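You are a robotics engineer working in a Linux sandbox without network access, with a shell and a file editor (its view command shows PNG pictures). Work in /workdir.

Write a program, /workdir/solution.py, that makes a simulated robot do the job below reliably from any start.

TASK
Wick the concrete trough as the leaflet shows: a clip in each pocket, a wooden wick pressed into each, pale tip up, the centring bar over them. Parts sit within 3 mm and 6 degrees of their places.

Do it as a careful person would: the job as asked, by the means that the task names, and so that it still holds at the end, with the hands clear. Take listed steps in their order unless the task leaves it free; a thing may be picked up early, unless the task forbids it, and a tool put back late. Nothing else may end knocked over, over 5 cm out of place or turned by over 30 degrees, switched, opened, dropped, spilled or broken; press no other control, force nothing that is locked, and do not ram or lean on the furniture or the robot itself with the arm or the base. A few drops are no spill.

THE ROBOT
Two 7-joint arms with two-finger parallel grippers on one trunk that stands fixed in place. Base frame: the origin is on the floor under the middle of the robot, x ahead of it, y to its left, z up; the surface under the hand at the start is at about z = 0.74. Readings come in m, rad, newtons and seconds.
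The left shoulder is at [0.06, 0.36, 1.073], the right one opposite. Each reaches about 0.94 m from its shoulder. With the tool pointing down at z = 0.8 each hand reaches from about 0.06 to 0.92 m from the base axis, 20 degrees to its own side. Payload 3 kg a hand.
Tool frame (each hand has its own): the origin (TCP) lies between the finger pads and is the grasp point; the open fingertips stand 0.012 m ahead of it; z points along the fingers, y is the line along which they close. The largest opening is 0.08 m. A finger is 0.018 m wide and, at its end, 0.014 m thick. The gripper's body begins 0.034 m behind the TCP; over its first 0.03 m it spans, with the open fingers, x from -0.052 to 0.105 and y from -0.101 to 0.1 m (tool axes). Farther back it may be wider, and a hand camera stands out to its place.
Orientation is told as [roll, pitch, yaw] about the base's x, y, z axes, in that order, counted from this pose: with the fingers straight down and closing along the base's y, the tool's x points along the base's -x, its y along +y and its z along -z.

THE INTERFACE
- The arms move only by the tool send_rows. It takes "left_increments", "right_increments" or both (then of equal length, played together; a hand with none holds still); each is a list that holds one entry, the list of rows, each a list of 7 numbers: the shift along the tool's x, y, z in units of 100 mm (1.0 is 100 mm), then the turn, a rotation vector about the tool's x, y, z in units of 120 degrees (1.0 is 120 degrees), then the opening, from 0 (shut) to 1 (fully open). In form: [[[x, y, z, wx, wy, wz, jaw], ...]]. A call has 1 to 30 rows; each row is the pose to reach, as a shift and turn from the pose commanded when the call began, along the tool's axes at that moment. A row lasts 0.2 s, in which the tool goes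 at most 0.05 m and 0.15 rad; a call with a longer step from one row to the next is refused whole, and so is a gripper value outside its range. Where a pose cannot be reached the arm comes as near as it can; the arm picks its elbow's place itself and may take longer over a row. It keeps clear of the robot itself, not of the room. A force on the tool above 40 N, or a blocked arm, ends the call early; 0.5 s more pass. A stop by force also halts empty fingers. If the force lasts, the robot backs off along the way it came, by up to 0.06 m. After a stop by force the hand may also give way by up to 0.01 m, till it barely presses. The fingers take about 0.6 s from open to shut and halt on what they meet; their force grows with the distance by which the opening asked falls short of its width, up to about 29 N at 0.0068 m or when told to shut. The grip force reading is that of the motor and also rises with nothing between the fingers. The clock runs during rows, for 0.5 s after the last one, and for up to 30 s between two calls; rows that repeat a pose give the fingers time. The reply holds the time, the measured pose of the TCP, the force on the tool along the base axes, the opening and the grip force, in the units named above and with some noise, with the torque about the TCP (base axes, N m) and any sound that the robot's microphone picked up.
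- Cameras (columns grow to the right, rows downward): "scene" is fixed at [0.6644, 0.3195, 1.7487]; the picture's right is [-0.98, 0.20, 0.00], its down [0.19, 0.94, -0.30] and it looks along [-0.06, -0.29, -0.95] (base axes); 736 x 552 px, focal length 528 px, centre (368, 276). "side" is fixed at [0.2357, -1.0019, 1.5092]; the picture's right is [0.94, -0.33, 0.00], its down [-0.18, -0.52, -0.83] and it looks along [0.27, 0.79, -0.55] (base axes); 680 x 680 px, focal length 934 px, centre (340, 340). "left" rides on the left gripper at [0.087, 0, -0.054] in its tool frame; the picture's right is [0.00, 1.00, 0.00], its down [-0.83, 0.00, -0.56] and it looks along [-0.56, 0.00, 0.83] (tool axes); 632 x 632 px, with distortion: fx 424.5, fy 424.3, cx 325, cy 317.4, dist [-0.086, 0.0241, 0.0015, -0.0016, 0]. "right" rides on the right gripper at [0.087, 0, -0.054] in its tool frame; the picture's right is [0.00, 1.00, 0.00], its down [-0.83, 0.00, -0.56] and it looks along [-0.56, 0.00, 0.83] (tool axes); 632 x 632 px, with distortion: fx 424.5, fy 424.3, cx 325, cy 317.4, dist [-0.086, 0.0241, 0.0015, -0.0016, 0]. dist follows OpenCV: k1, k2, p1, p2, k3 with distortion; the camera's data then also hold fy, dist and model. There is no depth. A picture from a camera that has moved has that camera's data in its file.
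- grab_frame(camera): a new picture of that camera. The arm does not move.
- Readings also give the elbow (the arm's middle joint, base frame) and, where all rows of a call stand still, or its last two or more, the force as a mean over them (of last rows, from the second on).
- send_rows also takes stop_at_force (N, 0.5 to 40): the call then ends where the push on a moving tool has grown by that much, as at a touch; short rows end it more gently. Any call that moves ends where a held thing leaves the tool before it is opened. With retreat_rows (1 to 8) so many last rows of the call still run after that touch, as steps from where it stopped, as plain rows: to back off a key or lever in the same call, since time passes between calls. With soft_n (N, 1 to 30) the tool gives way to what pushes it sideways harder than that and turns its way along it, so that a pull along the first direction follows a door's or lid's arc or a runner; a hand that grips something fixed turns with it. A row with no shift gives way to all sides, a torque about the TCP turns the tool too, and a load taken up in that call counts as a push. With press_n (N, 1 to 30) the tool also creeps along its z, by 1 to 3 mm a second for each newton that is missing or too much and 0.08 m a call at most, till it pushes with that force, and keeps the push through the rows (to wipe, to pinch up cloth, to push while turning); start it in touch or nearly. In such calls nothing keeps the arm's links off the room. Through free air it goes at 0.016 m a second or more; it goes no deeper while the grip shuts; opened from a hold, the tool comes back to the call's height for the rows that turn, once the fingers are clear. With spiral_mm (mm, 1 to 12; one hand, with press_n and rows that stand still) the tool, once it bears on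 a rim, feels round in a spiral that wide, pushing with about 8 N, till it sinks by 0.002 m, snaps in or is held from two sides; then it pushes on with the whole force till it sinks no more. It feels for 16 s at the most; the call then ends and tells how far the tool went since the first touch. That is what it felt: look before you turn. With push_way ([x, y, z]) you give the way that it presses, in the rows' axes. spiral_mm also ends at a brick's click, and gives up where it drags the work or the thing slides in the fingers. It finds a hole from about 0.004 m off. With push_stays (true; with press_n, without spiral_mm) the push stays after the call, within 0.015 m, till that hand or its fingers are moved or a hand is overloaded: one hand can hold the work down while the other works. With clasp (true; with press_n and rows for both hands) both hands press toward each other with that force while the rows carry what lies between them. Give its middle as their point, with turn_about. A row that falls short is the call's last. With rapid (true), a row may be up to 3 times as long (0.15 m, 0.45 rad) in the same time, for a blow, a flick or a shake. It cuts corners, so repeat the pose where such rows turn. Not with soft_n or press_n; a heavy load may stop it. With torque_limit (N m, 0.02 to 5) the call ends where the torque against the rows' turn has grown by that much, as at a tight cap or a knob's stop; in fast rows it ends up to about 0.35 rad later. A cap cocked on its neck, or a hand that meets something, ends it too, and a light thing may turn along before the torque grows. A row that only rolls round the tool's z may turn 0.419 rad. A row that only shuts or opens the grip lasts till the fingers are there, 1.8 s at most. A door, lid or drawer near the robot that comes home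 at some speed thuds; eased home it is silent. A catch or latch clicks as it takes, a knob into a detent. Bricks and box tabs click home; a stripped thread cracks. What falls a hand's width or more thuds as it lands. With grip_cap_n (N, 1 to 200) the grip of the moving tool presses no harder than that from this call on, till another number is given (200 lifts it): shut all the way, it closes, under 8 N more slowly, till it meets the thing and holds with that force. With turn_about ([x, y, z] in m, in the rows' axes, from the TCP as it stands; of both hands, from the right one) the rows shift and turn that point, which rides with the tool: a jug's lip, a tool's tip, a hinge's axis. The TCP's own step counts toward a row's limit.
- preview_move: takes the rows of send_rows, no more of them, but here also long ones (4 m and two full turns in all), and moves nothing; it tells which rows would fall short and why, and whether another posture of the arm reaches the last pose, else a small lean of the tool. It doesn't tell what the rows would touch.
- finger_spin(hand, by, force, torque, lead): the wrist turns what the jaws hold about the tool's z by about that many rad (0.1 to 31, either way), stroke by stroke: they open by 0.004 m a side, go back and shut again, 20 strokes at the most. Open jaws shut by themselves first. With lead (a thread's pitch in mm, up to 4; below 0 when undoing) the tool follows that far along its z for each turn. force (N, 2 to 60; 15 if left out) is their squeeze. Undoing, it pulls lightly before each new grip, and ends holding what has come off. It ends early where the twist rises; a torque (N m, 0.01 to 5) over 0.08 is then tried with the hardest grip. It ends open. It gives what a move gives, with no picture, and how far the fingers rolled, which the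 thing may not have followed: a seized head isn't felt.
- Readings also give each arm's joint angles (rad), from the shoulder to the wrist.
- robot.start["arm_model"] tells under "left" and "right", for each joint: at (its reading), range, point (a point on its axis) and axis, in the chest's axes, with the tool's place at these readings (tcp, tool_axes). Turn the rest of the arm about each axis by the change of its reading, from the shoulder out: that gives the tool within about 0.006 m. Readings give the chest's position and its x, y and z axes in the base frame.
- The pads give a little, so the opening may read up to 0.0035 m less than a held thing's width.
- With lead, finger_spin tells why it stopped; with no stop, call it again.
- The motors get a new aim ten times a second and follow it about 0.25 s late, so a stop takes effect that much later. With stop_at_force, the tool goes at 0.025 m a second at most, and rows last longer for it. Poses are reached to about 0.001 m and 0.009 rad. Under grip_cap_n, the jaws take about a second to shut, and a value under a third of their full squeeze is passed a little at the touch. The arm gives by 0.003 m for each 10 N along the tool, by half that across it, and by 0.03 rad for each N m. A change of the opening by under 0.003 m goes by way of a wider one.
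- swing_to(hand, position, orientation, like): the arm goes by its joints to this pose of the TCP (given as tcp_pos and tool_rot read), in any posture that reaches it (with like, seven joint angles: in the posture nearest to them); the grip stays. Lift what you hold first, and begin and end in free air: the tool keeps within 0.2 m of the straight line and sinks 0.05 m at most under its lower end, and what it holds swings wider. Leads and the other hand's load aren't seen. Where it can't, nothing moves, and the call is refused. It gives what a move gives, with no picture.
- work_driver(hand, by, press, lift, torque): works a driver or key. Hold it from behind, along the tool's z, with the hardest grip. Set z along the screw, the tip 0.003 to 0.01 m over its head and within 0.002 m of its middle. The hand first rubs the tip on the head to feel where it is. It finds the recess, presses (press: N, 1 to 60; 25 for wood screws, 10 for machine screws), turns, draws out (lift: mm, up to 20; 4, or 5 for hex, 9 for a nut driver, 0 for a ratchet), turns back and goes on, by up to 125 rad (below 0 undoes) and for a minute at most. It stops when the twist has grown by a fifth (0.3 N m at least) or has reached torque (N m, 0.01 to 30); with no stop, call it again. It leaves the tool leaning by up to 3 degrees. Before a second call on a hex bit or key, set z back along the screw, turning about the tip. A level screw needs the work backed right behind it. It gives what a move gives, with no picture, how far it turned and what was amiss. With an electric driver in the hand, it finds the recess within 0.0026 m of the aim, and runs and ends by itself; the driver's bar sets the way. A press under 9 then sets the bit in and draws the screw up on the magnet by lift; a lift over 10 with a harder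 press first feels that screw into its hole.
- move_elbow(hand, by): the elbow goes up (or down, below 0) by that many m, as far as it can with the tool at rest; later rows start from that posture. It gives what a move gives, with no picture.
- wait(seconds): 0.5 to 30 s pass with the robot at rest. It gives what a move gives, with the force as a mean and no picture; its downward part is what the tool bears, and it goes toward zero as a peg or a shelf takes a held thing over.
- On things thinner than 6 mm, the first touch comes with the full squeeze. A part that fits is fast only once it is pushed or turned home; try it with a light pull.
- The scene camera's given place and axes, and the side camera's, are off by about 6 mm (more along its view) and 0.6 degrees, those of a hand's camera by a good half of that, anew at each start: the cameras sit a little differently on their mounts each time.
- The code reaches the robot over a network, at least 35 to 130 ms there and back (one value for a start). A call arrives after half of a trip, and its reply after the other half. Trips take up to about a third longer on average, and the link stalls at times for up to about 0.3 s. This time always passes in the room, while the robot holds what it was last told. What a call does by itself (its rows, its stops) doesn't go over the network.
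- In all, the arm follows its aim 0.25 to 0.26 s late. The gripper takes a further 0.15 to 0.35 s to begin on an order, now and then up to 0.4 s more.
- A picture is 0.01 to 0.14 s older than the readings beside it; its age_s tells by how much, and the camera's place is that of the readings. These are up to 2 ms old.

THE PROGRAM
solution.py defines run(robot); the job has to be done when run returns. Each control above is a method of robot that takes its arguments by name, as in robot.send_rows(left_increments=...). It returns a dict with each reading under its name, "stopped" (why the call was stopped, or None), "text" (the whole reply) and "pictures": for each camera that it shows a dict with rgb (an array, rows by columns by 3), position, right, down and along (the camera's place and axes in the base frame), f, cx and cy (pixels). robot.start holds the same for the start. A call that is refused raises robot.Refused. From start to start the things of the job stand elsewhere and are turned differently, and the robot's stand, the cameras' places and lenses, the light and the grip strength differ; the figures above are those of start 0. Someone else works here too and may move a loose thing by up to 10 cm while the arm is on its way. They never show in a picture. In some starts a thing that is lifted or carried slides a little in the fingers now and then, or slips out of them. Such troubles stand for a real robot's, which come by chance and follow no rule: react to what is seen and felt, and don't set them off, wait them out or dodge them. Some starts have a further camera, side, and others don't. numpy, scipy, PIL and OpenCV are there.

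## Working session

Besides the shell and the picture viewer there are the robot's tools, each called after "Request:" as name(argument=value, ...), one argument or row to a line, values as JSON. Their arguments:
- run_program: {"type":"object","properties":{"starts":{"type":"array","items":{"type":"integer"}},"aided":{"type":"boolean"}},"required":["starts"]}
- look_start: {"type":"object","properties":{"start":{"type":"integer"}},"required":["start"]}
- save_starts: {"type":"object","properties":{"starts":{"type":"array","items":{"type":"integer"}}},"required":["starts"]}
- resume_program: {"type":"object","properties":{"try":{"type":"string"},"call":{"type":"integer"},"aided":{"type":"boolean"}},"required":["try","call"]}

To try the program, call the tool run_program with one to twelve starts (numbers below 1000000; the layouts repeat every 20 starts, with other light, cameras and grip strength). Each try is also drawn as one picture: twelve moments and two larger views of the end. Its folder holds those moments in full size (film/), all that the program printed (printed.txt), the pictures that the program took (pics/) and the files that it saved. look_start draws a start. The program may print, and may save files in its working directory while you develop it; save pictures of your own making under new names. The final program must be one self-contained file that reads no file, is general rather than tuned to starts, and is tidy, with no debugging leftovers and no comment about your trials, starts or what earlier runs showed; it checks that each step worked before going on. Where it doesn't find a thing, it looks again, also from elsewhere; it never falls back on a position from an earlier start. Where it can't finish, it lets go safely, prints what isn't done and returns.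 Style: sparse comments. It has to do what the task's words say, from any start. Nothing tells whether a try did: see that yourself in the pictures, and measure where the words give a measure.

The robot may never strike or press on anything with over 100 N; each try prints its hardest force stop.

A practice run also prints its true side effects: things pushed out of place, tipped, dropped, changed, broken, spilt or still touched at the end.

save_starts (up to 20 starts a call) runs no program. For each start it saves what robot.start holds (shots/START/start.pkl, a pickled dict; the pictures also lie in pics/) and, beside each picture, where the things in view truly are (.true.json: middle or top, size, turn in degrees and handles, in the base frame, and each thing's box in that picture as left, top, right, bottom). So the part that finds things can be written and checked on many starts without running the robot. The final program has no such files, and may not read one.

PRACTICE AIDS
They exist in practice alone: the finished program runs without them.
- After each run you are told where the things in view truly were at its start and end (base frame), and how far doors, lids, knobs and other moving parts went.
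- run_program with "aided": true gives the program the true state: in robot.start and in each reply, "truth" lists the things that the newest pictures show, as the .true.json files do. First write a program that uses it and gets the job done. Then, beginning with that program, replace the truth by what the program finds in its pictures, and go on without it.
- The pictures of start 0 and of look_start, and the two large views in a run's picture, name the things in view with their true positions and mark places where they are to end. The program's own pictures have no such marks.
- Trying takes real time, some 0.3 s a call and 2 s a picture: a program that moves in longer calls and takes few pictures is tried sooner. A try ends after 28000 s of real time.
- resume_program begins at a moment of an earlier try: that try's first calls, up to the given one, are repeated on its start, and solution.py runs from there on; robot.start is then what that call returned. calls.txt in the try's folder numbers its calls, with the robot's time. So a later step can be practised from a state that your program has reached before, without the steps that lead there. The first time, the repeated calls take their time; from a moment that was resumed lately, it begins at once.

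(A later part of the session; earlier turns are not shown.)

```bash
cd /workdir && cat src/d_find.py src/e_arm.py
```

```text
# ---------------------------------------------------------------- finding things

CELL = 0.004


def grid(z, cell=CELL):
    x, y = np.meshgrid(np.arange(*WORK_AREA[:2], cell), np.arange(*WORK_AREA[2:], cell), indexing='ij')
    return np.dstack([x, y, np.full_like(x, z)])


def rough_places(shape, views, count=4):
    """Places where the shape's patch of colour stands out from the mat in a plan made from all views."""
    points = grid(TABLE + shape.patch.frames[0, 2, 3])
    seen = np.array([view.colour_at(points) for view in views])
    bare = (seen == MAT).any(0).astype(np.float32)
    alike = (seen == shape.colour).any(0) * (1 - bare)
    inner_merit = np.where((seen == UNSEEN).all(0), np.float32(0.5), alike)
    half = shape.patch.halves[0, :2]
    size = int(norm(half + 0.016) / CELL)
    offsets = np.moveaxis(np.mgrid[-size:size + 1, -size:size + 1], 0, 2) * CELL
    yaws = np.arange(-180, 0, 3) * DEG
    merits = []
    for yaw in yaws:
        beyond = (np.abs(offsets @ on_table(0, 0, yaw)[:2, :2]) - half).max(2)
        inside, around = beyond < 0, (beyond > 0.003) & (beyond < 0.016)
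        merits.append(cv2.filter2D(inner_merit, -1, inside / inside.sum())
                      + 0.7 * cv2.filter2D(bare, -1, around / around.sum()))
    best, yaw = np.max(merits, 0), yaws[np.argmax(merits, 0)]
    for _ in range(count):
        peak = np.unravel_index(best.argmax(), best.shape)
        yield on_table(*points[peak][:2], yaw[peak]) @ pose(-shape.patch.frames[0, :3, 3] * (1, 1, 0))
        best[norm(points - points[peak]) < 0.05] = 0


def edge_merit(shape, place, view, grain, cover, shifts=np.zeros((1, 3))):
    edges = visible_edges(shape, place, view, cover)
    if not len(edges):
        return np.zeros(len(shifts))
    u, v = view.trace(edges, place)[1].T
    found = sample(grain, view.project(apply(place, edges[:, :3]) + shifts[:, None]))
    return (found[..., 0] @ (u * u - v * v) + found[..., 1] @ (2 * u * v)) / np.sqrt(len(edges) * len(shape.edges))


def likeness(shape, place, views, cover):
    return (np.mean([edge_merit(shape, place, view, view.grain(0.8), cover) for view in views])
            + 0.3 * support(shape, place, views, cover, 0.7))


def best_fit(shape, guesses, views, freedom, cover=Boxes(), reaches=(4, 3, 2, 2)):
    return max((fit(shape, guess, views, freedom, reaches, cover) for guess in guesses),
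               key=lambda place: likeness(shape, place, views, cover))


def lattice(span, step, heights):
    steps = np.arange(-span, span + step / 2, step)
    return np.stack(np.meshgrid(steps, steps, heights, indexing='ij'), -1)


def match(shape, guesses, views, span, step, freedom=STANDING, cover=Boxes(), count=6, heights=(0,)):
    """Slide the guesses about and fit those that lie best on the pictures' edges."""
    shifts = lattice(span, step, heights)
    pixels = [step * view.scale_at(guesses[0][:3, 3]) for view in views]
    grains = [view.grain(0.4 * size) for view, size in zip(views, pixels)]
    merit = np.reshape([sum(edge_merit(shape, guess, view, grain, cover, shifts.reshape(-1, 3))
                            for view, grain in zip(views, grains)) for guess in guesses], (-1, *shifts.shape[:3]))
    peaks = sorted(np.argwhere(merit == ndimage.maximum_filter(merit, 3)), key=lambda index: -merit[tuple(index)])
    likely = [shifted(guesses[index[0]], shifts[tuple(index[1:])]) for index in peaks[:count]]
    return best_fit(shape, likely, views, freedom, cover, np.geomspace(max(3, *pixels), 2, 4).round())


def turned(place, most, step):
    return [place @ pose(turn=(0, 0, yaw * DEG)) for yaw in np.arange(-most, most + step / 2, step)]


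def resting(shape, attitude, point):
    """The shape in that attitude with its middle over a point, lying at the level of the point."""
    middle = apply(attitude, shape.middle)
    return shifted(attitude, point - (middle[0], middle[1], apply(attitude, shape.edges[:, :3])[:, 2].min()))


def find_large(shape, views):
    for rough in rough_places(shape, views):
        view = max(views, key=lambda v: len(visible_edges(shape, rough, v)) * v.scale_at(rough[:3, 3]) ** 0.3)
        place = match(shape, turned(rough, 6, 1.5), [view], 0.042, 0.003, slack(20, 20, 3, 0.3, 0.3, 10))
        if support(shape, place, [view], within=1.5, least=0.4) > 0.55:
            return place
    return None


def find_clip(views, points, cover):
    """The likeliest clip about those points, on its foot, its side or its end, or None."""
    lies = [pose(turn=(0, 0, yaw * DEG)) @ pose(turn=np.multiply(tilt, DEG))
            for tilt, sweep in (((0, 0, 0), 180), ((105, 0, 0), 360), ((0, 94, 0), 360)) for yaw in range(0, sweep, 12)]
    best, least = None, 0.46
    for point in points:
        place = match(CLIP, [resting(CLIP, lie, point) for lie in lies], views, 0.014, 0.002,
                      slack(3, 3, 3, 6, 6, 6), cover, 12)
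        tilts = [pose(CLIP.middle, np.multiply(tilt, DEG)) @ pose(-CLIP.middle)
                 for tilt in product((-15, 0, 15), (-12, 0, 12), [0])]
        place = match(CLIP, [place @ tilt for tilt in tilts], views, 0.003, 0.001, slack(2, 2, 2, 3, 3, 3), cover,
                      heights=np.arange(-6, 3, 2) * MM)
        if likeness(CLIP, place, views, cover) > least:
            best, least = place, likeness(CLIP, place, views, cover)
    return best


def busy_points(views, ground, cover, count=5):
    """The points of the ground that have the most edges just above them in all views."""
    points = ground + 0.009 * UP
    seen = np.array([view.sees(points, cover) for view in views])
    busy = [view.value_at(ndimage.gaussian_filter(norm(view.grain(0.8)), 0.005 * view.scale_at(points.mean(0))), points)
            for view in views]
    merit = np.where(seen, busy, 1).min(0) * (seen.sum(0) > 1)
    for _ in range(count):
        best = ground[merit.argmax()]
        yield best
        merit[norm(ground - best) < 0.025] = 0


def carve(colour, views, centre, span, cover, known):
    """Points in space that have this colour in all views that see them, weighted by their depth inside it."""
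    points = (lattice(span, 0.003, np.arange(0, 0.1, 0.003)) + (*centre[:2], TABLE)).reshape(-1, 3)
    masks = [ndimage.binary_dilation(view.colours(known) == colour, iterations=3) for view in views]
    depths = np.array([view.value_at(ndimage.distance_transform_edt(mask), points) for view, mask in zip(views, masks)])
    likely = (depths > 0).sum(0) > 1
    points = points[likely]
    seen = np.array([view.sees(points, cover) & (view.colour_at(points, known) != UNSEEN) for view in views])
    weights = (np.where(seen, depths[:, likely], 99).min(0) * np.maximum(seen.sum(0) - 1, 0)) ** 2
    return points[weights > 0], weights[weights > 0]


def find_fallen(shape, views, centre, span, cover, known):
    """A wick or the bar in any attitude, or None. Known things of its colour are left out."""
    points, weights = carve(shape.colour, views, centre, span, cover, known)
    if len(points) < 30:
        return None
    weights *= norm(points - points[weights.argmax()]) < (0.05 if shape is WICK else 0.23)
    middle = np.average(points, 0, weights)
    long = np.linalg.eigh(np.cov(points.T, aweights=weights))[1][:, 2]
    yaw, rise = heading(long), np.arcsin(long[2])
    lying = pose(turn=(0, np.pi / 2, 0)) if shape is WICK else np.eye(4)
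    step, tilts, rolls = (6 * DEG, 5, range(0, 180, 30)) if shape is WICK else (1.5 * DEG, 2, range(0, 360, 18))
    guesses = [pose(middle, Rotation.from_euler('ZYX', (yaw + i * step, 2 * j * step - rise, roll * DEG)).as_matrix())
               @ lying @ pose(-shape.middle) for roll, j, i in product(rolls, range(-tilts, tilts + 1), (-1, 0, 1))]
    place = match(shape, guesses, views, 0.012, 0.003, ANYHOW, cover, 12, np.arange(-4, 5) * 0.003)
    if shape is WICK:
        ends = [place] + [place @ pose((0, 0, z * MM), (0, np.pi, 0)) for z in (WICK_PALE, WICK_TOP)]
        ends += [place @ pose((0, 0, (WICK_TOP - WICK_PALE) * MM))]
        ends = [end for end in ends if wick_shows(end, views, cover)]
        if not ends:
            return None
        place = best_fit(shape, ends, views, ANYHOW, cover)
    else:
        guesses = [place @ pose(shape.middle + (x * MM, 0, 0), (roll * DEG, 0, 0)) @ pose(-shape.middle)
                   for roll, x in product(rolls, range(-40, 41, 10))]
        place = match(shape, guesses, views, 0.009, 0.003, ANYHOW, cover, 12, np.arange(-3, 4) * 0.003)
        overturned = place @ pose((0, 0, (BAR_UNDER + BAR_TOP) * MM), (np.pi, 0, 0))
        place = best_fit(shape, [max(place, overturned, key=lambda way: feet_shown(way, views))], views, ANYHOW, cover)
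    return place if support(shape, place, views, cover) > 0.5 else None


def find_standing(shape, place, views, cover):
    """A part that should stand at about that place, or None."""
    freedom = slack(1, 1, 2, 2, 2, 2)
    if shape is BAR:
        found = fit(shape, place, views, freedom, (4, 3, 2, 2), cover)
    else:
        span, most = (0.0045, 9) if shape is WICK else (0.0075, 12)
        guesses = [place @ pose(turn=(roll * DEG, pitch * DEG, 0))
                   for roll, pitch in product(np.linspace(-most, most, 7), repeat=2)]
        found = match(shape, guesses, views, span, 0.0015, freedom, cover, heights=(0, 0.003, 0.006))
        found = best_fit(shape, [found, place], views, freedom, cover) if shape is CLIP else found
    shown = support(shape, found, views, cover) > 0.48 and (shape is not WICK or wick_shows(found, views, cover))
    return found if shown else None


def wick_shows(place, views, cover):
    """Whether the pictures are brown where the wick's body should be and pale where its tip should be."""
    facing = [view for view in views if abs(unit((view.camera - place)[:3, 3]) @ place[:3, 1]) > 0.15]

    def share(colour, heights):
        points = apply(place, np.array(list(product((-5, 0, 5), [0], heights))) * MM)
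        seen = [found == colour for view in facing for found in view.colour_at(points)[view.sees(points, cover)]]
        return sum(seen) / max(len(seen), 2)

    return share(BROWN, range(4, WICK_PALE - 4, 5)) > 0.6 and share(GREY, [WICK_TOP - 3]) > 0.5


def feet_shown(place, views):
    """How much wood the pictures show where the bar's feet should be."""
    feet = apply(place, np.array(list(product((-118.5, 118.5), (-12, 0, 12), (1.5, 4)))) * MM)
    return sum(((view.colour_at(feet) >= WOOD) & (feet[:, 2] > TABLE - 0.002)).sum() for view in views)


def find_stores(views, cover):
    """Columns over the carton and the candles: no view shows the mat there, and something above looks like wood."""
    cell = 0.015
    ground = grid(TABLE, cell)
    seen = np.array([view.colour_at(ground, cover) for view in views])
    above = np.array([view.colour_at(ground + 0.087 * UP, cover) for view in views])
    wooden = ndimage.binary_opening(((above == WOOD).sum(0) > 1) & ~(above == MAT).any(0), np.ones((2, 2)))
    taken = ndimage.binary_dilation(wooden, iterations=3) & ~ndimage.binary_opening((seen == MAT).any(0))
    columns = Boxes()
    for part in ndimage.find_objects(ndimage.label(taken, [[0, 1, 0]] * 3)[0]):
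        low, high = ground[part].min((0, 1)), ground[part].max((0, 1)) + 0.145 * UP
        columns += Boxes(pose((low + high) / 2), (high - low + cell) / 2)
    return columns


def islands(view, cover):
    """Small things with edges and with mat around them, each as its likely shape and the point of the table under it."""
    colours = view.colours(cover)
    labels, count = ndimage.label(ndimage.binary_closing(colours > MAT, iterations=2))
    for number in range(1, count + 1):
        inside = labels == number
        pixels = np.argwhere(inside)[:, ::-1]
        point = view.to_plane(pixels.mean(0), TABLE + 0.007)[0] - 0.007 * UP
        area = len(pixels) / (view.scale_at(point) * MM) ** 2
        within = WORK_AREA[0] < point[0] < WORK_AREA[1] and WORK_AREA[2] < point[1] < WORK_AREA[3]
        steep = unit(view.camera[:3, 3] - point)[2] > 0.55
        if 120 < area < 2200 and within and steep and view.frames(pixels, 2).all():
            around = colours[ndimage.binary_dilation(inside, iterations=4) & ~inside]
            if (around == MAT).mean() > 0.5 and norm(view.grain(0.8)[inside]).mean() > 0.11:
                yield WICK if (colours[inside] >= WOOD).mean() > 0.3 else CLIP, point


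# ---------------------------------------------------------------- the arms

OPEN = 0.08
RELEASE = 0.008
FULL_SQUEEZE, LIGHT_SQUEEZE = 200, 12
LONGEST_STRETCH = 0.708


class Arm:
    """One hand. Its pose is kept in the frame of its camera's places, which is steadier than the readings."""

    def __init__(self, robot, side):
        self.robot, self.side = robot, side
        self.sign = 1 if side == 'left' else -1
        self.shoulder = np.add(robot.start['chest position'], robot.start['arm_model'][side]['point'][0])
        self.mount, self.calibrated, self.mat_tint = np.eye(4), False, None
        self.offset, self.twist = np.zeros(3), np.eye(4)
        self.reply = robot.start
        self.opening = OPEN
        self.load, self.grasp, self.in_hand = None, None, None
        self.mat_tint = self.adopt(robot.start['pictures'][side]).mat_tint
        self.aim = self.tool
        self.rest = tool_pose((0.4, self.sign * 0.62, 1.1), -self.sign * 0.7)

    @property
    def width(self):
        return self.reply[self.side + '_grip_width']

    @property
    def busy(self):
        return distance(self.tool, self.rest) > 0.05

    @property
    def reading(self):
        turn = Rotation.from_euler('xyz', self.reply[self.side + '_tool_rot']).as_matrix()
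        return pose(self.reply[self.side + '_tcp_pos'], turn) @ TOOL_DOWN

    @property
    def tool(self):
        return shifted(self.reading, self.offset) @ self.twist

    @property
    def held(self):
        return self.tool @ self.in_hand

    def solid(self, tool):
        hand = hand_solid(tool, max(self.opening, self.width))
        return hand + self.load.solid.at(tool @ self.in_hand) if self.load else hand

    def wrist(self, tool):
        """The bulk of the wrist, which stands off the tool's axis towards the shoulder."""
        back = tool[:3, 3] - 0.207 * tool[:3, 2]
        off = unit(np.cross(tool[:3, 2], np.cross(self.shoulder - back, tool[:3, 2])))
        axes = np.column_stack([off, np.cross(tool[:3, 2], off), tool[:3, 2]])
        return box(50, 60, 50).at(pose(back + 0.088 * off, axes))

    def adopt(self, picture):
        view = View(picture, self)
        self.offset = view.tool[:3, 3] - self.reading[:3, 3]
        self.twist = pose(turn=(inv(self.reading) @ view.tool)[:3, :3])
        return view

    def look(self):
        return self.adopt(self.robot.grab_frame(camera=self.side)['pictures'][self.side])

    def yaw(self, tool):
        """The tool's yaw, unwound to the range of the wrist."""
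        return wrap(yaw_and_tilt(tool)[0], self.easy_yaw(tool[:3, 3]))

    def easy_yaw(self, position):
        return heading(position - self.shoulder) - self.sign * 45 * DEG

    def strain(self, tool):
        """How awkward a pose is for the arm; infinite where it is out of reach."""
        back = tool[:3, 3] - 0.207 * tool[:3, 2] - self.shoulder
        along = back @ tool[:3, 2]
        stretch = np.hypot(along, norm(back - along * tool[:3, 2]) - 0.088)
        wound = abs(self.yaw(tool) - self.easy_yaw(tool[:3, 3]))
        if not 0.24 < stretch < LONGEST_STRETCH or wound > 150 * DEG:
            return np.inf
        return (max(0, stretch - 0.66, 0.3 - stretch) / 0.03) ** 2 + (wound / (110 * DEG)) ** 4

    def between(self, a, b, step, turn):
        """Poses from a to b, turning the way that the wrist allows."""
        first, last = (np.r_[p[:3, 3], self.yaw(p), yaw_and_tilt(p)[1]] for p in (a, b))
        change = last - first
        count = int(max(norm(change[:3]) / step, (abs(change[3]) + norm(change[4:])) / turn)) + 1
        return [tool_pose(v[:3], v[3], v[4:]) for v in np.linspace(first, last, count + 1)[1:]]

    def rows(self, poses):
        rows, turn = [], np.zeros(3)
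        for step in inv(self.aim) @ poses:
            ways = rotvec(step) + np.outer((0, -2 * np.pi), unit(rotvec(step)))
            turn = ways[norm(ways - turn).argmin()]
            rows.append(np.r_[step[:3, 3] * 10, turn / (120 * DEG), self.opening / OPEN].tolist())
        return {self.side + '_increments': [rows]}

    def play(self, poses, **options):
        """Send one call and tell whether the hand got to its end."""
        self.reply = self.robot.send_rows(**self.rows(poses), **options)
        arrived = (not self.reply['stopped'] and distance(self.tool, poses[-1]) < 0.013
                   and norm(rotvec(inv(poses[-1]) @ self.tool)) < 0.08)
        self.aim = poses[-1] if arrived and 'out of reach' not in self.reply['text'] else self.tool
        if self.load and (self.width < self.grasp.width / 2 or 'held thing left' in (self.reply['stopped'] or '')):
            name, self.load = self.load.name, None
            raise Slip(f'the {name} slipped out of the fingers')
        return arrived

    def follow(self, waypoints):
        step, turn = (0.035, 0.13) if self.load else (0.042, 0.135)
        poses = [p for a, b in zip([self.aim] + waypoints, waypoints) if not np.allclose(a, b)
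                 for p in self.between(a, b, step, turn) + [b]] + waypoints[-1:]
        for chunk in np.array_split(np.array(poses), (len(poses) - 1) // 22 + 1):
            if not self.play(chunk):
                raise Setback(f'the {self.side} arm was stopped') if self.reply['stopped'] else Cramp(self)

    def unwind(self):
        """Long moves twist the upper arm by and by. If so, it is swung back high above the table."""
        if abs(self.reply[self.side + '_joint angles'][2]) < (1.1 if self.busy else 0.35):
            return
        tool, out = self.aim, (self.aim[:3, 3] - self.shoulder) * (1, 1, 0)
        high = pose(self.shoulder + unit(out) * min(norm(out), 0.58) + 0.03 * UP, tool[:3, :3])
        angles = Rotation.from_matrix((high @ inv(TOOL_DOWN))[:3, :3]).as_euler('xyz')
        plain = np.array([-self.sign * heading(out), 0, 0, 2.1, 0, 1.1, self.sign * (self.yaw(tool) - heading(out))])
        self.follow([high])
        with suppress(self.robot.Refused):
            self.reply = self.robot.swing_to(hand=self.side, position=high[:3, 3].tolist(),
                                             orientation=angles.tolist(), like=plain.tolist())
            self.aim = self.tool
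        self.follow([tool])

    def can_reach(self, waypoints):
        """Ask the robot whether the arm can go through these poses."""
        poses = [p for a, b in zip([self.aim] + waypoints, waypoints) for p in self.between(a, b, 0.3, 0.7)]
        try:
            text = self.robot.preview_move(**self.rows(poses))['text']
        except self.robot.Refused:
            return False
        return 'short' not in text

    def set_jaws(self, opening, squeeze=FULL_SQUEEZE):
        self.opening = opening
        for _ in range(3):
            before = self.width
            self.play([self.aim] * 3, grip_cap_n=squeeze)
            if abs(self.width - (opening or before)) < (1.5 if opening else 0.5) * MM:
                break

    def let_go(self):
        self.load = None
        self.set_jaws(min(self.width + RELEASE, OPEN), self.grasp.squeeze)

    def feel(self, goal, force, step=0.005):
        """Go straight towards a pose and tell whether a push of that force ended the move."""
        poses = self.between(self.aim, goal, max(step, distance(self.aim, goal) / 27), 0.1) + [goal]
        return not self.play(poses, stop_at_force=force)

    def feel_round(self):
        """Bear down and circle until the load drops in."""
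        self.play([self.aim] * 2, press_n=5, spiral_mm=3, push_way=(-self.aim[2, :3]).tolist())
        self.aim = self.tool

    def wipe(self, shift):
        """Slide sideways while bearing down lightly."""
        poses = [self.aim] * 4 + self.between(self.aim, shifted(self.aim, shift), max(2 * MM, norm(shift) / 20), 0.1)
        self.play(poses, press_n=5, push_way=(-self.aim[2, :3]).tolist())
        self.aim = self.tool

    def ease_to(self, goal, force=5, step=0.005):
        """A short move near things. Slow moves end close to their aim, so they also show where that really is."""
        for _ in range(3):
            if self.feel(goal, force, step):
                raise Setback(f'the {self.side} hand touched something on its way')
            error = (self.tool - self.aim)[:3, 3]
            near = norm(error) < 2.2 * MM
            self.aim = shifted(self.aim, error * (0.25 if near else 0.9))
            if near:
                break
```

```bash
cd /workdir && cat src/f_bench.py src/g_grasp.py
```

```text
# ---------------------------------------------------------------- the bench

TRAVEL_HEIGHT, CLIP_TRAVEL_HEIGHT = TABLE + 0.092, TABLE + 0.064
TABLE_TOP = box(2000, 2000, (-100, 0)).at(on_table(0, 0))


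class Bench:
    """What is known to stand where. Fitted parts are kept in the trough's frame, by shape and pocket."""

    def __init__(self):
        self.places = {}
        self.moved = set()
        self.stores = Boxes()
        self.loose = []
        self.stock = set(PLACES)
        self.fitted = {}

    def parts(self, apart_from=None, place=None):
        found = list(self.places.items()) + [(shape, self.places[TROUGH] @ at) for (shape, _), at in self.fitted.items()]
        if BLOCK in self.places:
            found += [(WICK, block_seat(self.places[BLOCK], k)) for k in self.stock]
        return [(shape, at) for shape, at in found if shape is not apart_from or distance(at, place) > 0.014]

    def solid(self, apart_from=None, place=None):
        """The table and all that is on it, apart from the given shape at the given place."""
        loose = [box(14, 14, (0, CLIP_TOP)).at(pose(point)) for shape, point in self.loose if shape is CLIP
                 and (place is None or norm((point - apply(place, apart_from.middle))[:2]) > 0.018)]
        return union([TABLE_TOP, self.stores, *loose] + [shape.solid.at(at) for shape, at in self.parts(apart_from, place)])

    def cover(self, apart_from=None, place=None):
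        """What may hide a thing in a picture."""
        return union(shape.solid.at(at).grown(-0.3 * MM) for shape, at in self.parts(apart_from, place))

    def missing(self, shape):
        return [k for k in ([0] if shape is BAR else PLACES) if (shape, k) not in self.fitted]

    def misfits(self, within, degrees):
        """The wicks, or the bar, that sit farther than that from their seats."""
        def off(shape, k, at):
            points = shape.middle * np.array([[1], [2]])
            return (norm(apply(at, points) - apply(seat(shape, k), points)).max() > within
                    or norm(rotvec(at)) > degrees * DEG)

        return [(shape, k) for (shape, k), at in self.fitted.items() if shape is not CLIP and off(shape, k, at)]

    def target(self, shape, k):
        """Where to aim a part: at its seat, or for the bar along the line of the wicks' tips."""
        place = self.places[TROUGH] @ seat(shape, k)
        if shape is not BAR:
            return place
        x, y, _ = np.transpose([apply(self.fitted[WICK, n], WICK_TOP * MM * UP) for n in PLACES])
        slope = (y[2] - y[0]) / (x[2] - x[0])
        return place @ pose((0, (y - slope * x)[:2].mean(), 0), (0, 0, slope))

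    def seat_under(self, shape, place):
        """The number of the open seat that a part has fallen into, if any."""
        room = {CLIP: (2, 2, 2.8), WICK: (6, 3, 12), BAR: (4, 3, 11)}[shape]
        for k in self.missing(shape):
            off = nearest_way(inv(self.places[TROUGH] @ seat(shape, k)) @ place, np.eye(4))
            if (np.abs(off[:3, 3]) / MM < room).all() and norm(rotvec(off)) < (14 if shape is WICK else 6) * DEG:
                return k
        return None

    def notice(self, view):
        """Note the large things that have gone from their places, and the small ones lying about."""
        spread = np.array(list(product(np.linspace(-1, 1, 13), SIDES, [0])))
        for shape, place in self.places.items():
            points = spread * np.maximum(shape.patch.halves[0] - 0.014, 0.006)
            seen = view.colour_at(apply(place @ shape.patch.frames[0], points))
            if (seen == MAT).sum() > max(4, 0.15 * (seen != UNSEEN).sum()):
                self.moved.add(shape)
        clear = view.camera[2, 3] > TABLE + 0.14 and not self.moved and not len(view.load.halves)
        found = list(islands(view, (self.cover() + self.stores).grown(0.005))) if clear else []
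        around = lattice(0.008, 0.008, [0.005])
        self.loose = found + [(shape, point) for shape, point in self.loose
                              if (view.colour_at(point + around) != MAT).mean() > 0.2
                              and all(norm(point - new) > 0.02 for _, new in found)]

    def find(self, shape, views, centre, span):
        """A part that lies anyhow about a point, on the table or on other things, or None."""
        cover = self.cover()
        known = union(other.solid.at(at) for other, at in self.parts() if other.colour == shape.colour
                      and other not in (TROUGH, LEAFLET) or shape is BAR and other is LEAFLET).grown(0.004)
        if shape is not CLIP:
            return find_fallen(shape, views, centre, span, cover, known + self.stores)
        ground = (lattice(span, 0.004, np.array([0, FLOOR, BAR_TOP, BLOCK_TOP, RIM]) * MM) + (*centre[:2], TABLE)).reshape(-1, 3)
        ground = ground[(cover + TABLE_TOP).contain(ground - 0.003 * UP) & ~known.grown(0.008).contain(ground)
                        & ~(cover + self.stores).grown(0.004).contain(ground + 0.009 * UP)]
        return find_clip(views, busy_points(views, ground, cover), cover) if len(ground) else None

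    def free_spots(self, near):
        """Bare places of the table that both arms reach."""
        things = self.solid()
        points = (lattice(0.24, 0.04, [TABLE]) + (0.6, 0, 0))[:8].reshape(-1, 3)
        merit = np.array([min(box(1, 1, (0, 300)).at(pose(point)).gap(Boxes(things.frames[1:], things.halves[1:])), 0.09)
                          - 0.1 * norm(point - near) for point in points])
        for _ in range(3):
            best = points[merit.argmax()]
            yield best
            merit[norm(points - best) < 0.11] = -np.inf

    def raised(self, arm, tool, extra=0.0):
        height = CLIP_TRAVEL_HEIGHT if arm.load is CLIP else TRAVEL_HEIGHT
        return shifted(tool, UP * max(0, height + extra - arm.solid(tool).lowest()))

    def routes(self, arm, goal):
        """Ways up, turned, across and down that keep clear of everything known."""
        things = self.solid()
        tall = self.stores + union(shape.solid.at(at) for shape, at in self.parts() if shape is LEAFLET)

        def room(tool):
            hand = arm.solid(tool) + arm.wrist(tool)
            return min(hand.gap(tall), 2 * hand.gap(things)) if np.isfinite(arm.strain(tool)) else -np.inf

        def drawn_in(tool, by):
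            return shifted(tool, by * unit((arm.shoulder - tool[:3, 3]) * (1, 1, 0)))

        start, end = self.raised(arm, arm.aim), self.raised(arm, goal)
        needed = min(0.02, max(room(start) - 0.002, 0.002), max(room(end) - 0.002, 0.002))
        for extra, pull, share in product((0, 0.07, 0.2), (0, 0.06, 0.15), (0, 0.5, 1)):
            a, b = (drawn_in(self.raised(arm, tool, extra), pull) for tool in (start, end))
            height = max(a[2, 3], b[2, 3]) if arm.load else 0
            turning = np.maximum(a[:3, 3] + share * (b[:3, 3] - a[:3, 3]), (-np.inf, -np.inf, height))
            middle = [pose(turning, a[:3, :3]), pose(turning, b[:3, :3])] if arm.load or share else []
            way = [start, a, *middle, b, end]
            if all(room(p) > needed for u, v in zip(way, way[1:]) if not np.allclose(u, v)
                   for p in arm.between(u, v, 0.03, 0.2)):
                yield way + [goal]

    def move(self, arm, goals):
        """Take a hand to the first of the goals that there is a way to."""
        for goal in islice(goals, 6):
            for way in islice(self.routes(arm, goal), 5):
                if arm.can_reach(way):
                    arm.follow(way)
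                    return arm.unwind()
        raise Cramp(arm)

    def vantages(self, arm, point, span, yaws=None, nod=0.0):
        """Poses, the easiest first, from which the hand's camera sees a point from about that far, near one of those yaws."""
        outward = unit(np.cross(point - arm.shoulder, UP))
        asides = (-0.48, 0.48) if arm.load is BAR else [0]
        turns = product(np.arange(-np.pi, np.pi, 0.3), [0]) if yaws is None else product(yaws, (0, -0.4, 0.4, -1, 1))
        options = []
        for (yaw, swerve), slant, extra, aside in product(turns, (0, 0.2, 0.4, 0.6), (0, 0.04, 0.1, 0.2), asides):
            turn = tool_pose((0, 0, 0), yaw + swerve, slant * outward) @ pose(turn=(0, nod, 0))
            sight = unit(np.array([-np.sin(24 * DEG), aside, np.cos(24 * DEG)]))
            tool = shifted(turn, point - apply(turn, CAMERA[:3, 3] + (span + extra) * sight))
            effort = arm.strain(tool) + 0.3 * abs(arm.yaw(tool) - arm.yaw(arm.tool)) + distance(tool, arm.tool)
            options.append((effort + 3 * slant + 20 * extra + 6 * abs(swerve), tool))
        things = self.solid()
        for _, tool in sorted(options, key=lambda option: option[0]):
            tool = self.raised(arm, tool)
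            if np.isfinite(arm.strain(tool)) and arm.solid(tool).gap(things) > 0.012:
                yield tool


# ---------------------------------------------------------------- grasps

Grasp = namedtuple('Grasp', 'cost hold width opening squeeze skims works rough rights', defaults=[False] * 3)
Plan = namedtuple('Plan', 'arm grasp place goal')
MOST_LEAN = 53 * DEG
SKIM = 15
OFFER_HEIGHT = 0.15


def grasps_across(axis, point, width, angles, backs=(0,), cost=0, squeeze=FULL_SQUEEZE, works=False):
    """Grasps closing along one axis of a part, coming from those angles about it, set back by so many mm."""
    for side, angle, back, narrow in product(SIDES, angles, backs, (0, 1)):
        closing = side * np.eye(3)[axis]
        approach = apply(pose(turn=closing * angle * DEG), (1, 0, 0) if axis == 2 else -UP)
        hold = pose((point - back * approach) * MM, np.column_stack([np.cross(closing, approach), closing, approach]))
        yield Grasp(cost + narrow + back / 4, hold, width * MM, (width + 12.5 - 6 * narrow) * MM, squeeze,
                    back == SKIM, works)


SLANTS, ALL_ROUND, DEPTHS = range(-40, 41, 5), range(-180, 180, 10), (0, 4, 8)
WORKING_GRASPS = {
    CLIP: [*grasps_across(1, (0, 0, 21.5), 6.1, SLANTS, works=True)],
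    WICK: [*grasps_across(1, (0, 0, 52), 1.2, SLANTS, works=True)][::2],
    BAR: [*grasps_across(1, (0, 0, 15.5), 27.7, SLANTS, works=True)],
}
RESCUE_GRASPS = {
    CLIP: [*grasps_across(2, (0, 0, 11), 22, ALL_ROUND, DEPTHS, cost=2)]
    + [grasp for x in (-6, 0, 6) for grasp in grasps_across(1, (x, 0, 20), 6.1, range(-100, 101, 10), DEPTHS)]
    + [grasp for y in (-5, 5) for grasp in grasps_across(0, (0, y, 3), 25.4, ALL_ROUND, DEPTHS)]
    + [grasp for y in (-7, 7) for grasp in grasps_across(2, (0, y, 2.5), 4.7, ALL_ROUND, [8.5], cost=1)
       if grasp.hold[1, 2] * y < -6.5],
    WICK: [grasp for axis, width in ((0, 18.5), (1, 1.2), (2, 65.5)) for z in ([33] if axis == 2 else (11, 33, 55))
           for angles, backs in [(ALL_ROUND, DEPTHS)] + [((-90, 90), [SKIM])] * (axis != 1)
           for grasp in grasps_across(axis, (0, 0, z), width, angles, backs, cost=axis, squeeze=LIGHT_SQUEEZE)],
    BAR: [grasp for axis, width in ((1, 27.7), (2, 8)) for x in (-88, -42, 42, 88)
          for grasp in grasps_across(axis, (x, 0, 13), width, ALL_ROUND, (2, 7, 12), cost=abs(x) / 60)],
}
# With these the other hand takes over: a wick by its tip or its foot, the bar from its top or a side.
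TAKING_GRASPS = {
    WICK: [*grasps_across(1, (0, 0, 52), 1.2, [0], works=True)][::2]
    + [grasp for grasp in grasps_across(1, (0, 0, 10), 1.2, (-90, 90), cost=6) if grasp.hold[2, 0] < 0][::2],
    BAR: [grasp for axis, width, angles in ((1, 27.7, [0]), (2, 8, (-90, 90))) for x in (-42, 42)
          for grasp in grasps_across(axis, (x, 0, 13), width, angles) if grasp.hold[0, 0] * x > 0][::2],
}


def takings(shape, held):
    """The other hand's grasps that come crosswise to the holding hand and keep clear of it."""
    holder = hand_solid(held.hold, held.opening)
    return [grasp for grasp in TAKING_GRASPS[shape] if -0.3 < grasp.hold[:3, 2] @ held.hold[:3, 2] < 0.7
            and hand_solid(grasp.hold, grasp.opening).gap(holder) > (0.008 if held.rights else 0.012)]


# From these a part can be set on its foot or passed to the other hand.
RIGHTING_GRASPS = {
    CLIP: [grasp for grasp in RESCUE_GRASPS[CLIP] if grasp.hold[2, 2] < -0.45],
    WICK: [grasp for grasp in RESCUE_GRASPS[WICK] if takings(WICK, grasp)],
    BAR: [grasp for grasp in RESCUE_GRASPS[BAR] if abs(grasp.hold[0, 2]) < 0.7],
}


def rough_grasps(shape, place):
    """Grasps from above at any yaw, which let a hemmed-in part turn between the jaws as they close."""
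    points = apply(place, shape.edges[:, :3])
    top, flat = points[:, 2].max(), np.ptp(points[:, 2]) < 5 * MM
    spots = apply(place, shape.middle * np.array([[0.35], [1], [1.65]] if shape is WICK else [[1]]))
    asides, tips, backs = ([0], [0], [SKIM]) if flat else ((-6, 0, 6), (-14, 0, 14), (-1, 4.5))
    for spot, yaw, nod, tip, aside, back in product(spots, range(0, 360, 15), (-20, 0, 20), tips, asides, backs):
        tool = tool_pose((*spot[:2], top + back * MM), yaw * DEG) @ pose((aside * MM, 0, 0), (tip * DEG, nod * DEG, 0))
        x, y, z = apply(inv(tool), points).T / MM
        between = y[(np.abs(x) < 10) & (flat | (z < 13))]
        if flat or ((np.abs(x) < 6) & (z < 7.5)).sum() > 8:
            cost = 3 + (abs(nod) + abs(tip) + 2 * abs(aside) + 3 * back + np.ptp(between)) / 15
            hold = inv(place) @ tool @ pose((0, (between.min() + between.max()) / 2 * MM, 0))
            if np.ptp(between) < 45:
                yield Grasp(cost, hold, 1.2 * MM, (np.ptp(between) + 6) * MM, LIGHT_SQUEEZE, flat, rough=True)


def tool_lean(tool):
    return np.pi - lean(tool)


def pick_pose(place, grasp):
    """The tool's pose for a grasp, its jaws kept level as far as the part will follow them."""
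    return with_level_axis(place @ grasp.hold, 1, 0 if grasp.rough else 15 * DEG)


def clearance(arm, tool, opening, things):
    if not np.isfinite(arm.strain(shifted(tool, 0.09 * UP))):
        return -np.inf
    return min(fingers(opening).at(tool).gap(things), (HAND_BODY.at(tool) + arm.wrist(tool)).gap(things) - 0.003)


class Planner:
    """Chooses the arm, the grasp and the place to go to. Poses that led to a setback count against a plan."""

    def __init__(self, bench, arms):
        self.bench, self.arms = bench, arms
        self.failed = []

    def other(self, arm):
        return self.arms[1 - self.arms.index(arm)]

    def make_way(self, arm):
        other = self.other(arm)
        if other.busy and self.bench.places:
            self.bench.move(other, [other.rest])

    def reaches(self, arm, tools):
        self.make_way(arm)
        return arm.can_reach([p for tool in tools for p in (self.bench.raised(arm, tool), tool)])

    def effort(self, arm, tool):
        if tool_lean(tool) > MOST_LEAN:
            return np.inf
        failures = sum(other is arm and distance(tool, old) < 0.012 and np.abs(tool - old).max() < 0.25
                       for other, old in self.failed)
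        return arm.strain(tool) + 2 * tool_lean(tool) + 2 * failures + 0.2 * (not arm.busy)

    def picks(self, arms, place, grasps):
        """Each way to grip a part that is within reach, the easiest first."""
        tools = [(grasp, pick_pose(place, grasp)) for grasp in grasps if tool_lean(place @ grasp.hold) < 70 * DEG]
        ways = [(grasp.cost + self.effort(arm, tool), arm, grasp) for arm, (grasp, tool) in product(arms, tools)]
        return sorted((way for way in ways if np.isfinite(way[0])), key=lambda way: way[0])

    def transfer(self, shape, places, grasps, goals):
        """The easiest way from one of the places to one of goals(arm, grasp), given as (cost, place), or None."""
        picks = ([(0, arm, grasp, places[0]) for arm, grasp in product(self.arms, grasps) if arm.load]
                 or [(*way, place) for place in places for way in self.picks(self.arms, place, grasps)])
        solids = {id(place): self.bench.solid(shape, place) for place in places}
        best, least, limit, refusals = None, np.inf, np.inf, Counter()
        for cost, arm, grasp, place in sorted(picks, key=lambda pick: pick[0]):
            if cost >= min(least, limit):
                break
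            things = solids[id(place)]
            pick = pick_pose(place, grasp)
            cost += 0 if arm.load else tightness(clearance(arm, pick, grasp.opening, things))
            ends = [(cost + extra + self.effort(arm, goal @ grasp.hold), goal)
                    for extra, goal in (goals(arm, grasp) if cost < least else []) if cost + extra < least]
            for total, goal in sorted(ends, key=lambda end: end[0]):
                if total >= least or refusals[arm] > 20:
                    break
                put, opening = goal @ grasp.hold, grasp.opening if grasp.rough else grasp.width + RELEASE
                total += 0.3 * abs(arm.yaw(put) - arm.yaw(pick)) + tightness(clearance(arm, put, opening, things))
                if total >= least:
                    continue
                if self.reaches(arm, [put] if arm.load else [pick, put]):
                    best, least, limit = Plan(arm, grasp, place, goal), total - 0.3, min(limit, cost + 2.5)
                else:
                    refusals[arm] += 1
        return best

    def seats(self, shape, numbers=None):
        return [way for k in numbers or self.bench.missing(shape) for way in either_way(self.bench.target(shape, k))]

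    def to_seat(self, shape, places, grasps, numbers=None):
        seats = [(0, way) for way in self.seats(shape, numbers)]
        return self.transfer(shape, places, [grasp for grasp in grasps if grasp.works], lambda *_: seats)

    def taking(self, arm, shape, place, grasp):
        """The cost of taking over a part that is held out there, and of bringing a wick on to its clip."""
        onward = min(self.effort(arm, way @ grasp.hold) for way in self.seats(shape)) if grasp.works else 0
        return grasp.cost + self.effort(arm, place @ grasp.hold) + onward

    def to_other_hand(self, shape, place, grasps):
        """Hold a part out so that the other hand can grip it aslant from its own side."""
        spots = [spot + OFFER_HEIGHT * UP for spot in self.bench.free_spots(place[:3, 3])]
        known = {}

        def offers(arm, grasp):
            for spot, roll in product(spots, range(0, 360, 45)):
                offer = tool_pose(spot, roll * DEG, (-arm.sign * 45 * DEG, 0, 0)) @ inv(grasp.hold)
                yield self.taking(arm, shape, offer, grasp), offer

        def goals(giver, held):
            for grasp in takings(shape, held):
                if (giver, id(grasp)) not in known:
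                    known[giver, id(grasp)] = list(offers(self.other(giver), grasp))
                yield from known[giver, id(grasp)]

        return self.transfer(shape, [place], grasps, goals)

    def to_foot(self, shape, place, grasps):
        """To a bare place, so nearly upright that the part settles on its foot."""
        spots = list(self.bench.free_spots(place[:3, 3]))

        def goals(_, grasp):
            for nod in [(0, angle, 0) for angle in range(-50, 51, 10)] + [(-25, 0, 0), (25, 0, 0)]:
                attitude = TOOL_DOWN @ pose(turn=np.multiply(nod, DEG)) @ inv(grasp.hold)
                if lean(attitude) < 40 * DEG:
                    yield from ((6 * lean(attitude), goal) for goal in self.layings(shape, place, attitude, spots))

        return self.transfer(shape, [place], grasps, goals)

    def to_open(self, shape, place, grasps):
        """As it lies to a bare place, turned so that it is easy to right from there."""
        things = self.bench.solid(shape, place).grown(np.array([12, 12, 4]) * MM)

        def next_cost(goal):
            least = dict.fromkeys(self.arms, 12)
            for cost, arm, grasp in self.picks(self.arms, goal, RIGHTING_GRASPS[shape]):
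                if cost < least[arm]:
                    cost += tightness(clearance(arm, pick_pose(goal, grasp), grasp.opening, things))
                    least[arm] = min(least[arm], cost)
            return min(least.values()) + max(least.values()) / 4

        attitude = TOOL_DOWN @ inv(grasps[0].hold) if place[2, 3] > TRAVEL_HEIGHT else place
        spots = self.bench.free_spots(place[:3, 3])
        goals = [(next_cost(goal), goal) for goal in self.layings(shape, place, attitude, spots)]
        return self.transfer(shape, [place], grasps, lambda *_: goals)

    def layings(self, shape, place, attitude, spots):
        if shape is BAR:
            attitude = with_level_axis(attitude, 0)
        lying = resting(shape, attitude, 3 * MM * UP)
        goals = [pose(spot, yaw * DEG * UP) @ lying for spot, yaw in product(spots, range(0, 360, 45))]
        things = self.bench.solid(shape, place) if shape is BAR else Boxes()
        return [goal for goal in goals if shape.solid.at(shifted(goal, 0.01 * UP)).gap(things) > 0.01]

    def aside(self, shape, place, held=None):
        """A way to get a part to where it can be gripped for its seat, or at least into the open."""
        righting = [grasp._replace(rights=True) for grasp in RIGHTING_GRASPS[shape]]
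        righting = [held] * held.rights if held else righting
        return (shape is not WICK and self.to_foot(shape, place, righting)
                or shape is not CLIP and self.to_other_hand(shape, place, righting)
                or self.to_open(shape, place, [held] if held else [*RESCUE_GRASPS[shape], *rough_grasps(shape, place)]))

    def drag(self, shape, place):
        """An arm, a pose and a shift to slide a hemmed-in part into the open under the shut fingertips, or None."""
        things, points = self.bench.solid(shape, place), apply(place, shape.edges[:, :3])
        top = points[points[:, 2] > points[:, 2].max() - 0.003].mean(0) + 0.0165 * UP
        tall = things.halves[:, 2] + things.frames[:, 2, 3] > points[:, 2].min() + 0.008
        walls = Boxes(things.frames[tall], things.halves[tall])
        shifts = lattice(0.048, 0.012, [0]).reshape(-1, 3)
        rooms = np.array([[shape.solid.at(shifted(place, share * by)).gap(walls) for share in (0.3, 0.6, 1)] for by in shifts])
        merit = rooms[:, 2] + rooms.min(1) - 0.1 * norm(top + shifts - self.bench.places[TROUGH][:3, 3])
        for shift in shifts[np.argsort(-merit * (norm(shifts) > 0))[:12:2]]:
            options = [(arm, tool_pose(top + ahead * unit(shift), yaw)) for arm, yaw, ahead
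                       in product(self.arms, np.arange(0, 360, 15) * DEG, (0, 0.005, 0.01))]
            costs = [self.effort(arm, tool) + 200 * norm(tool[:3, 3] - top) + tightness(min(
                clearance(arm, shifted(tool, share * shift), 0, things) for share in (0, 0.5, 1))) for arm, tool in options]
            if np.isfinite(min(costs)):
                return *options[np.argmin(costs)], shift
        return None


def tightness(room):
    return max(0, 6 - room / MM) / 2 if room > 1.2 * MM else np.inf
```

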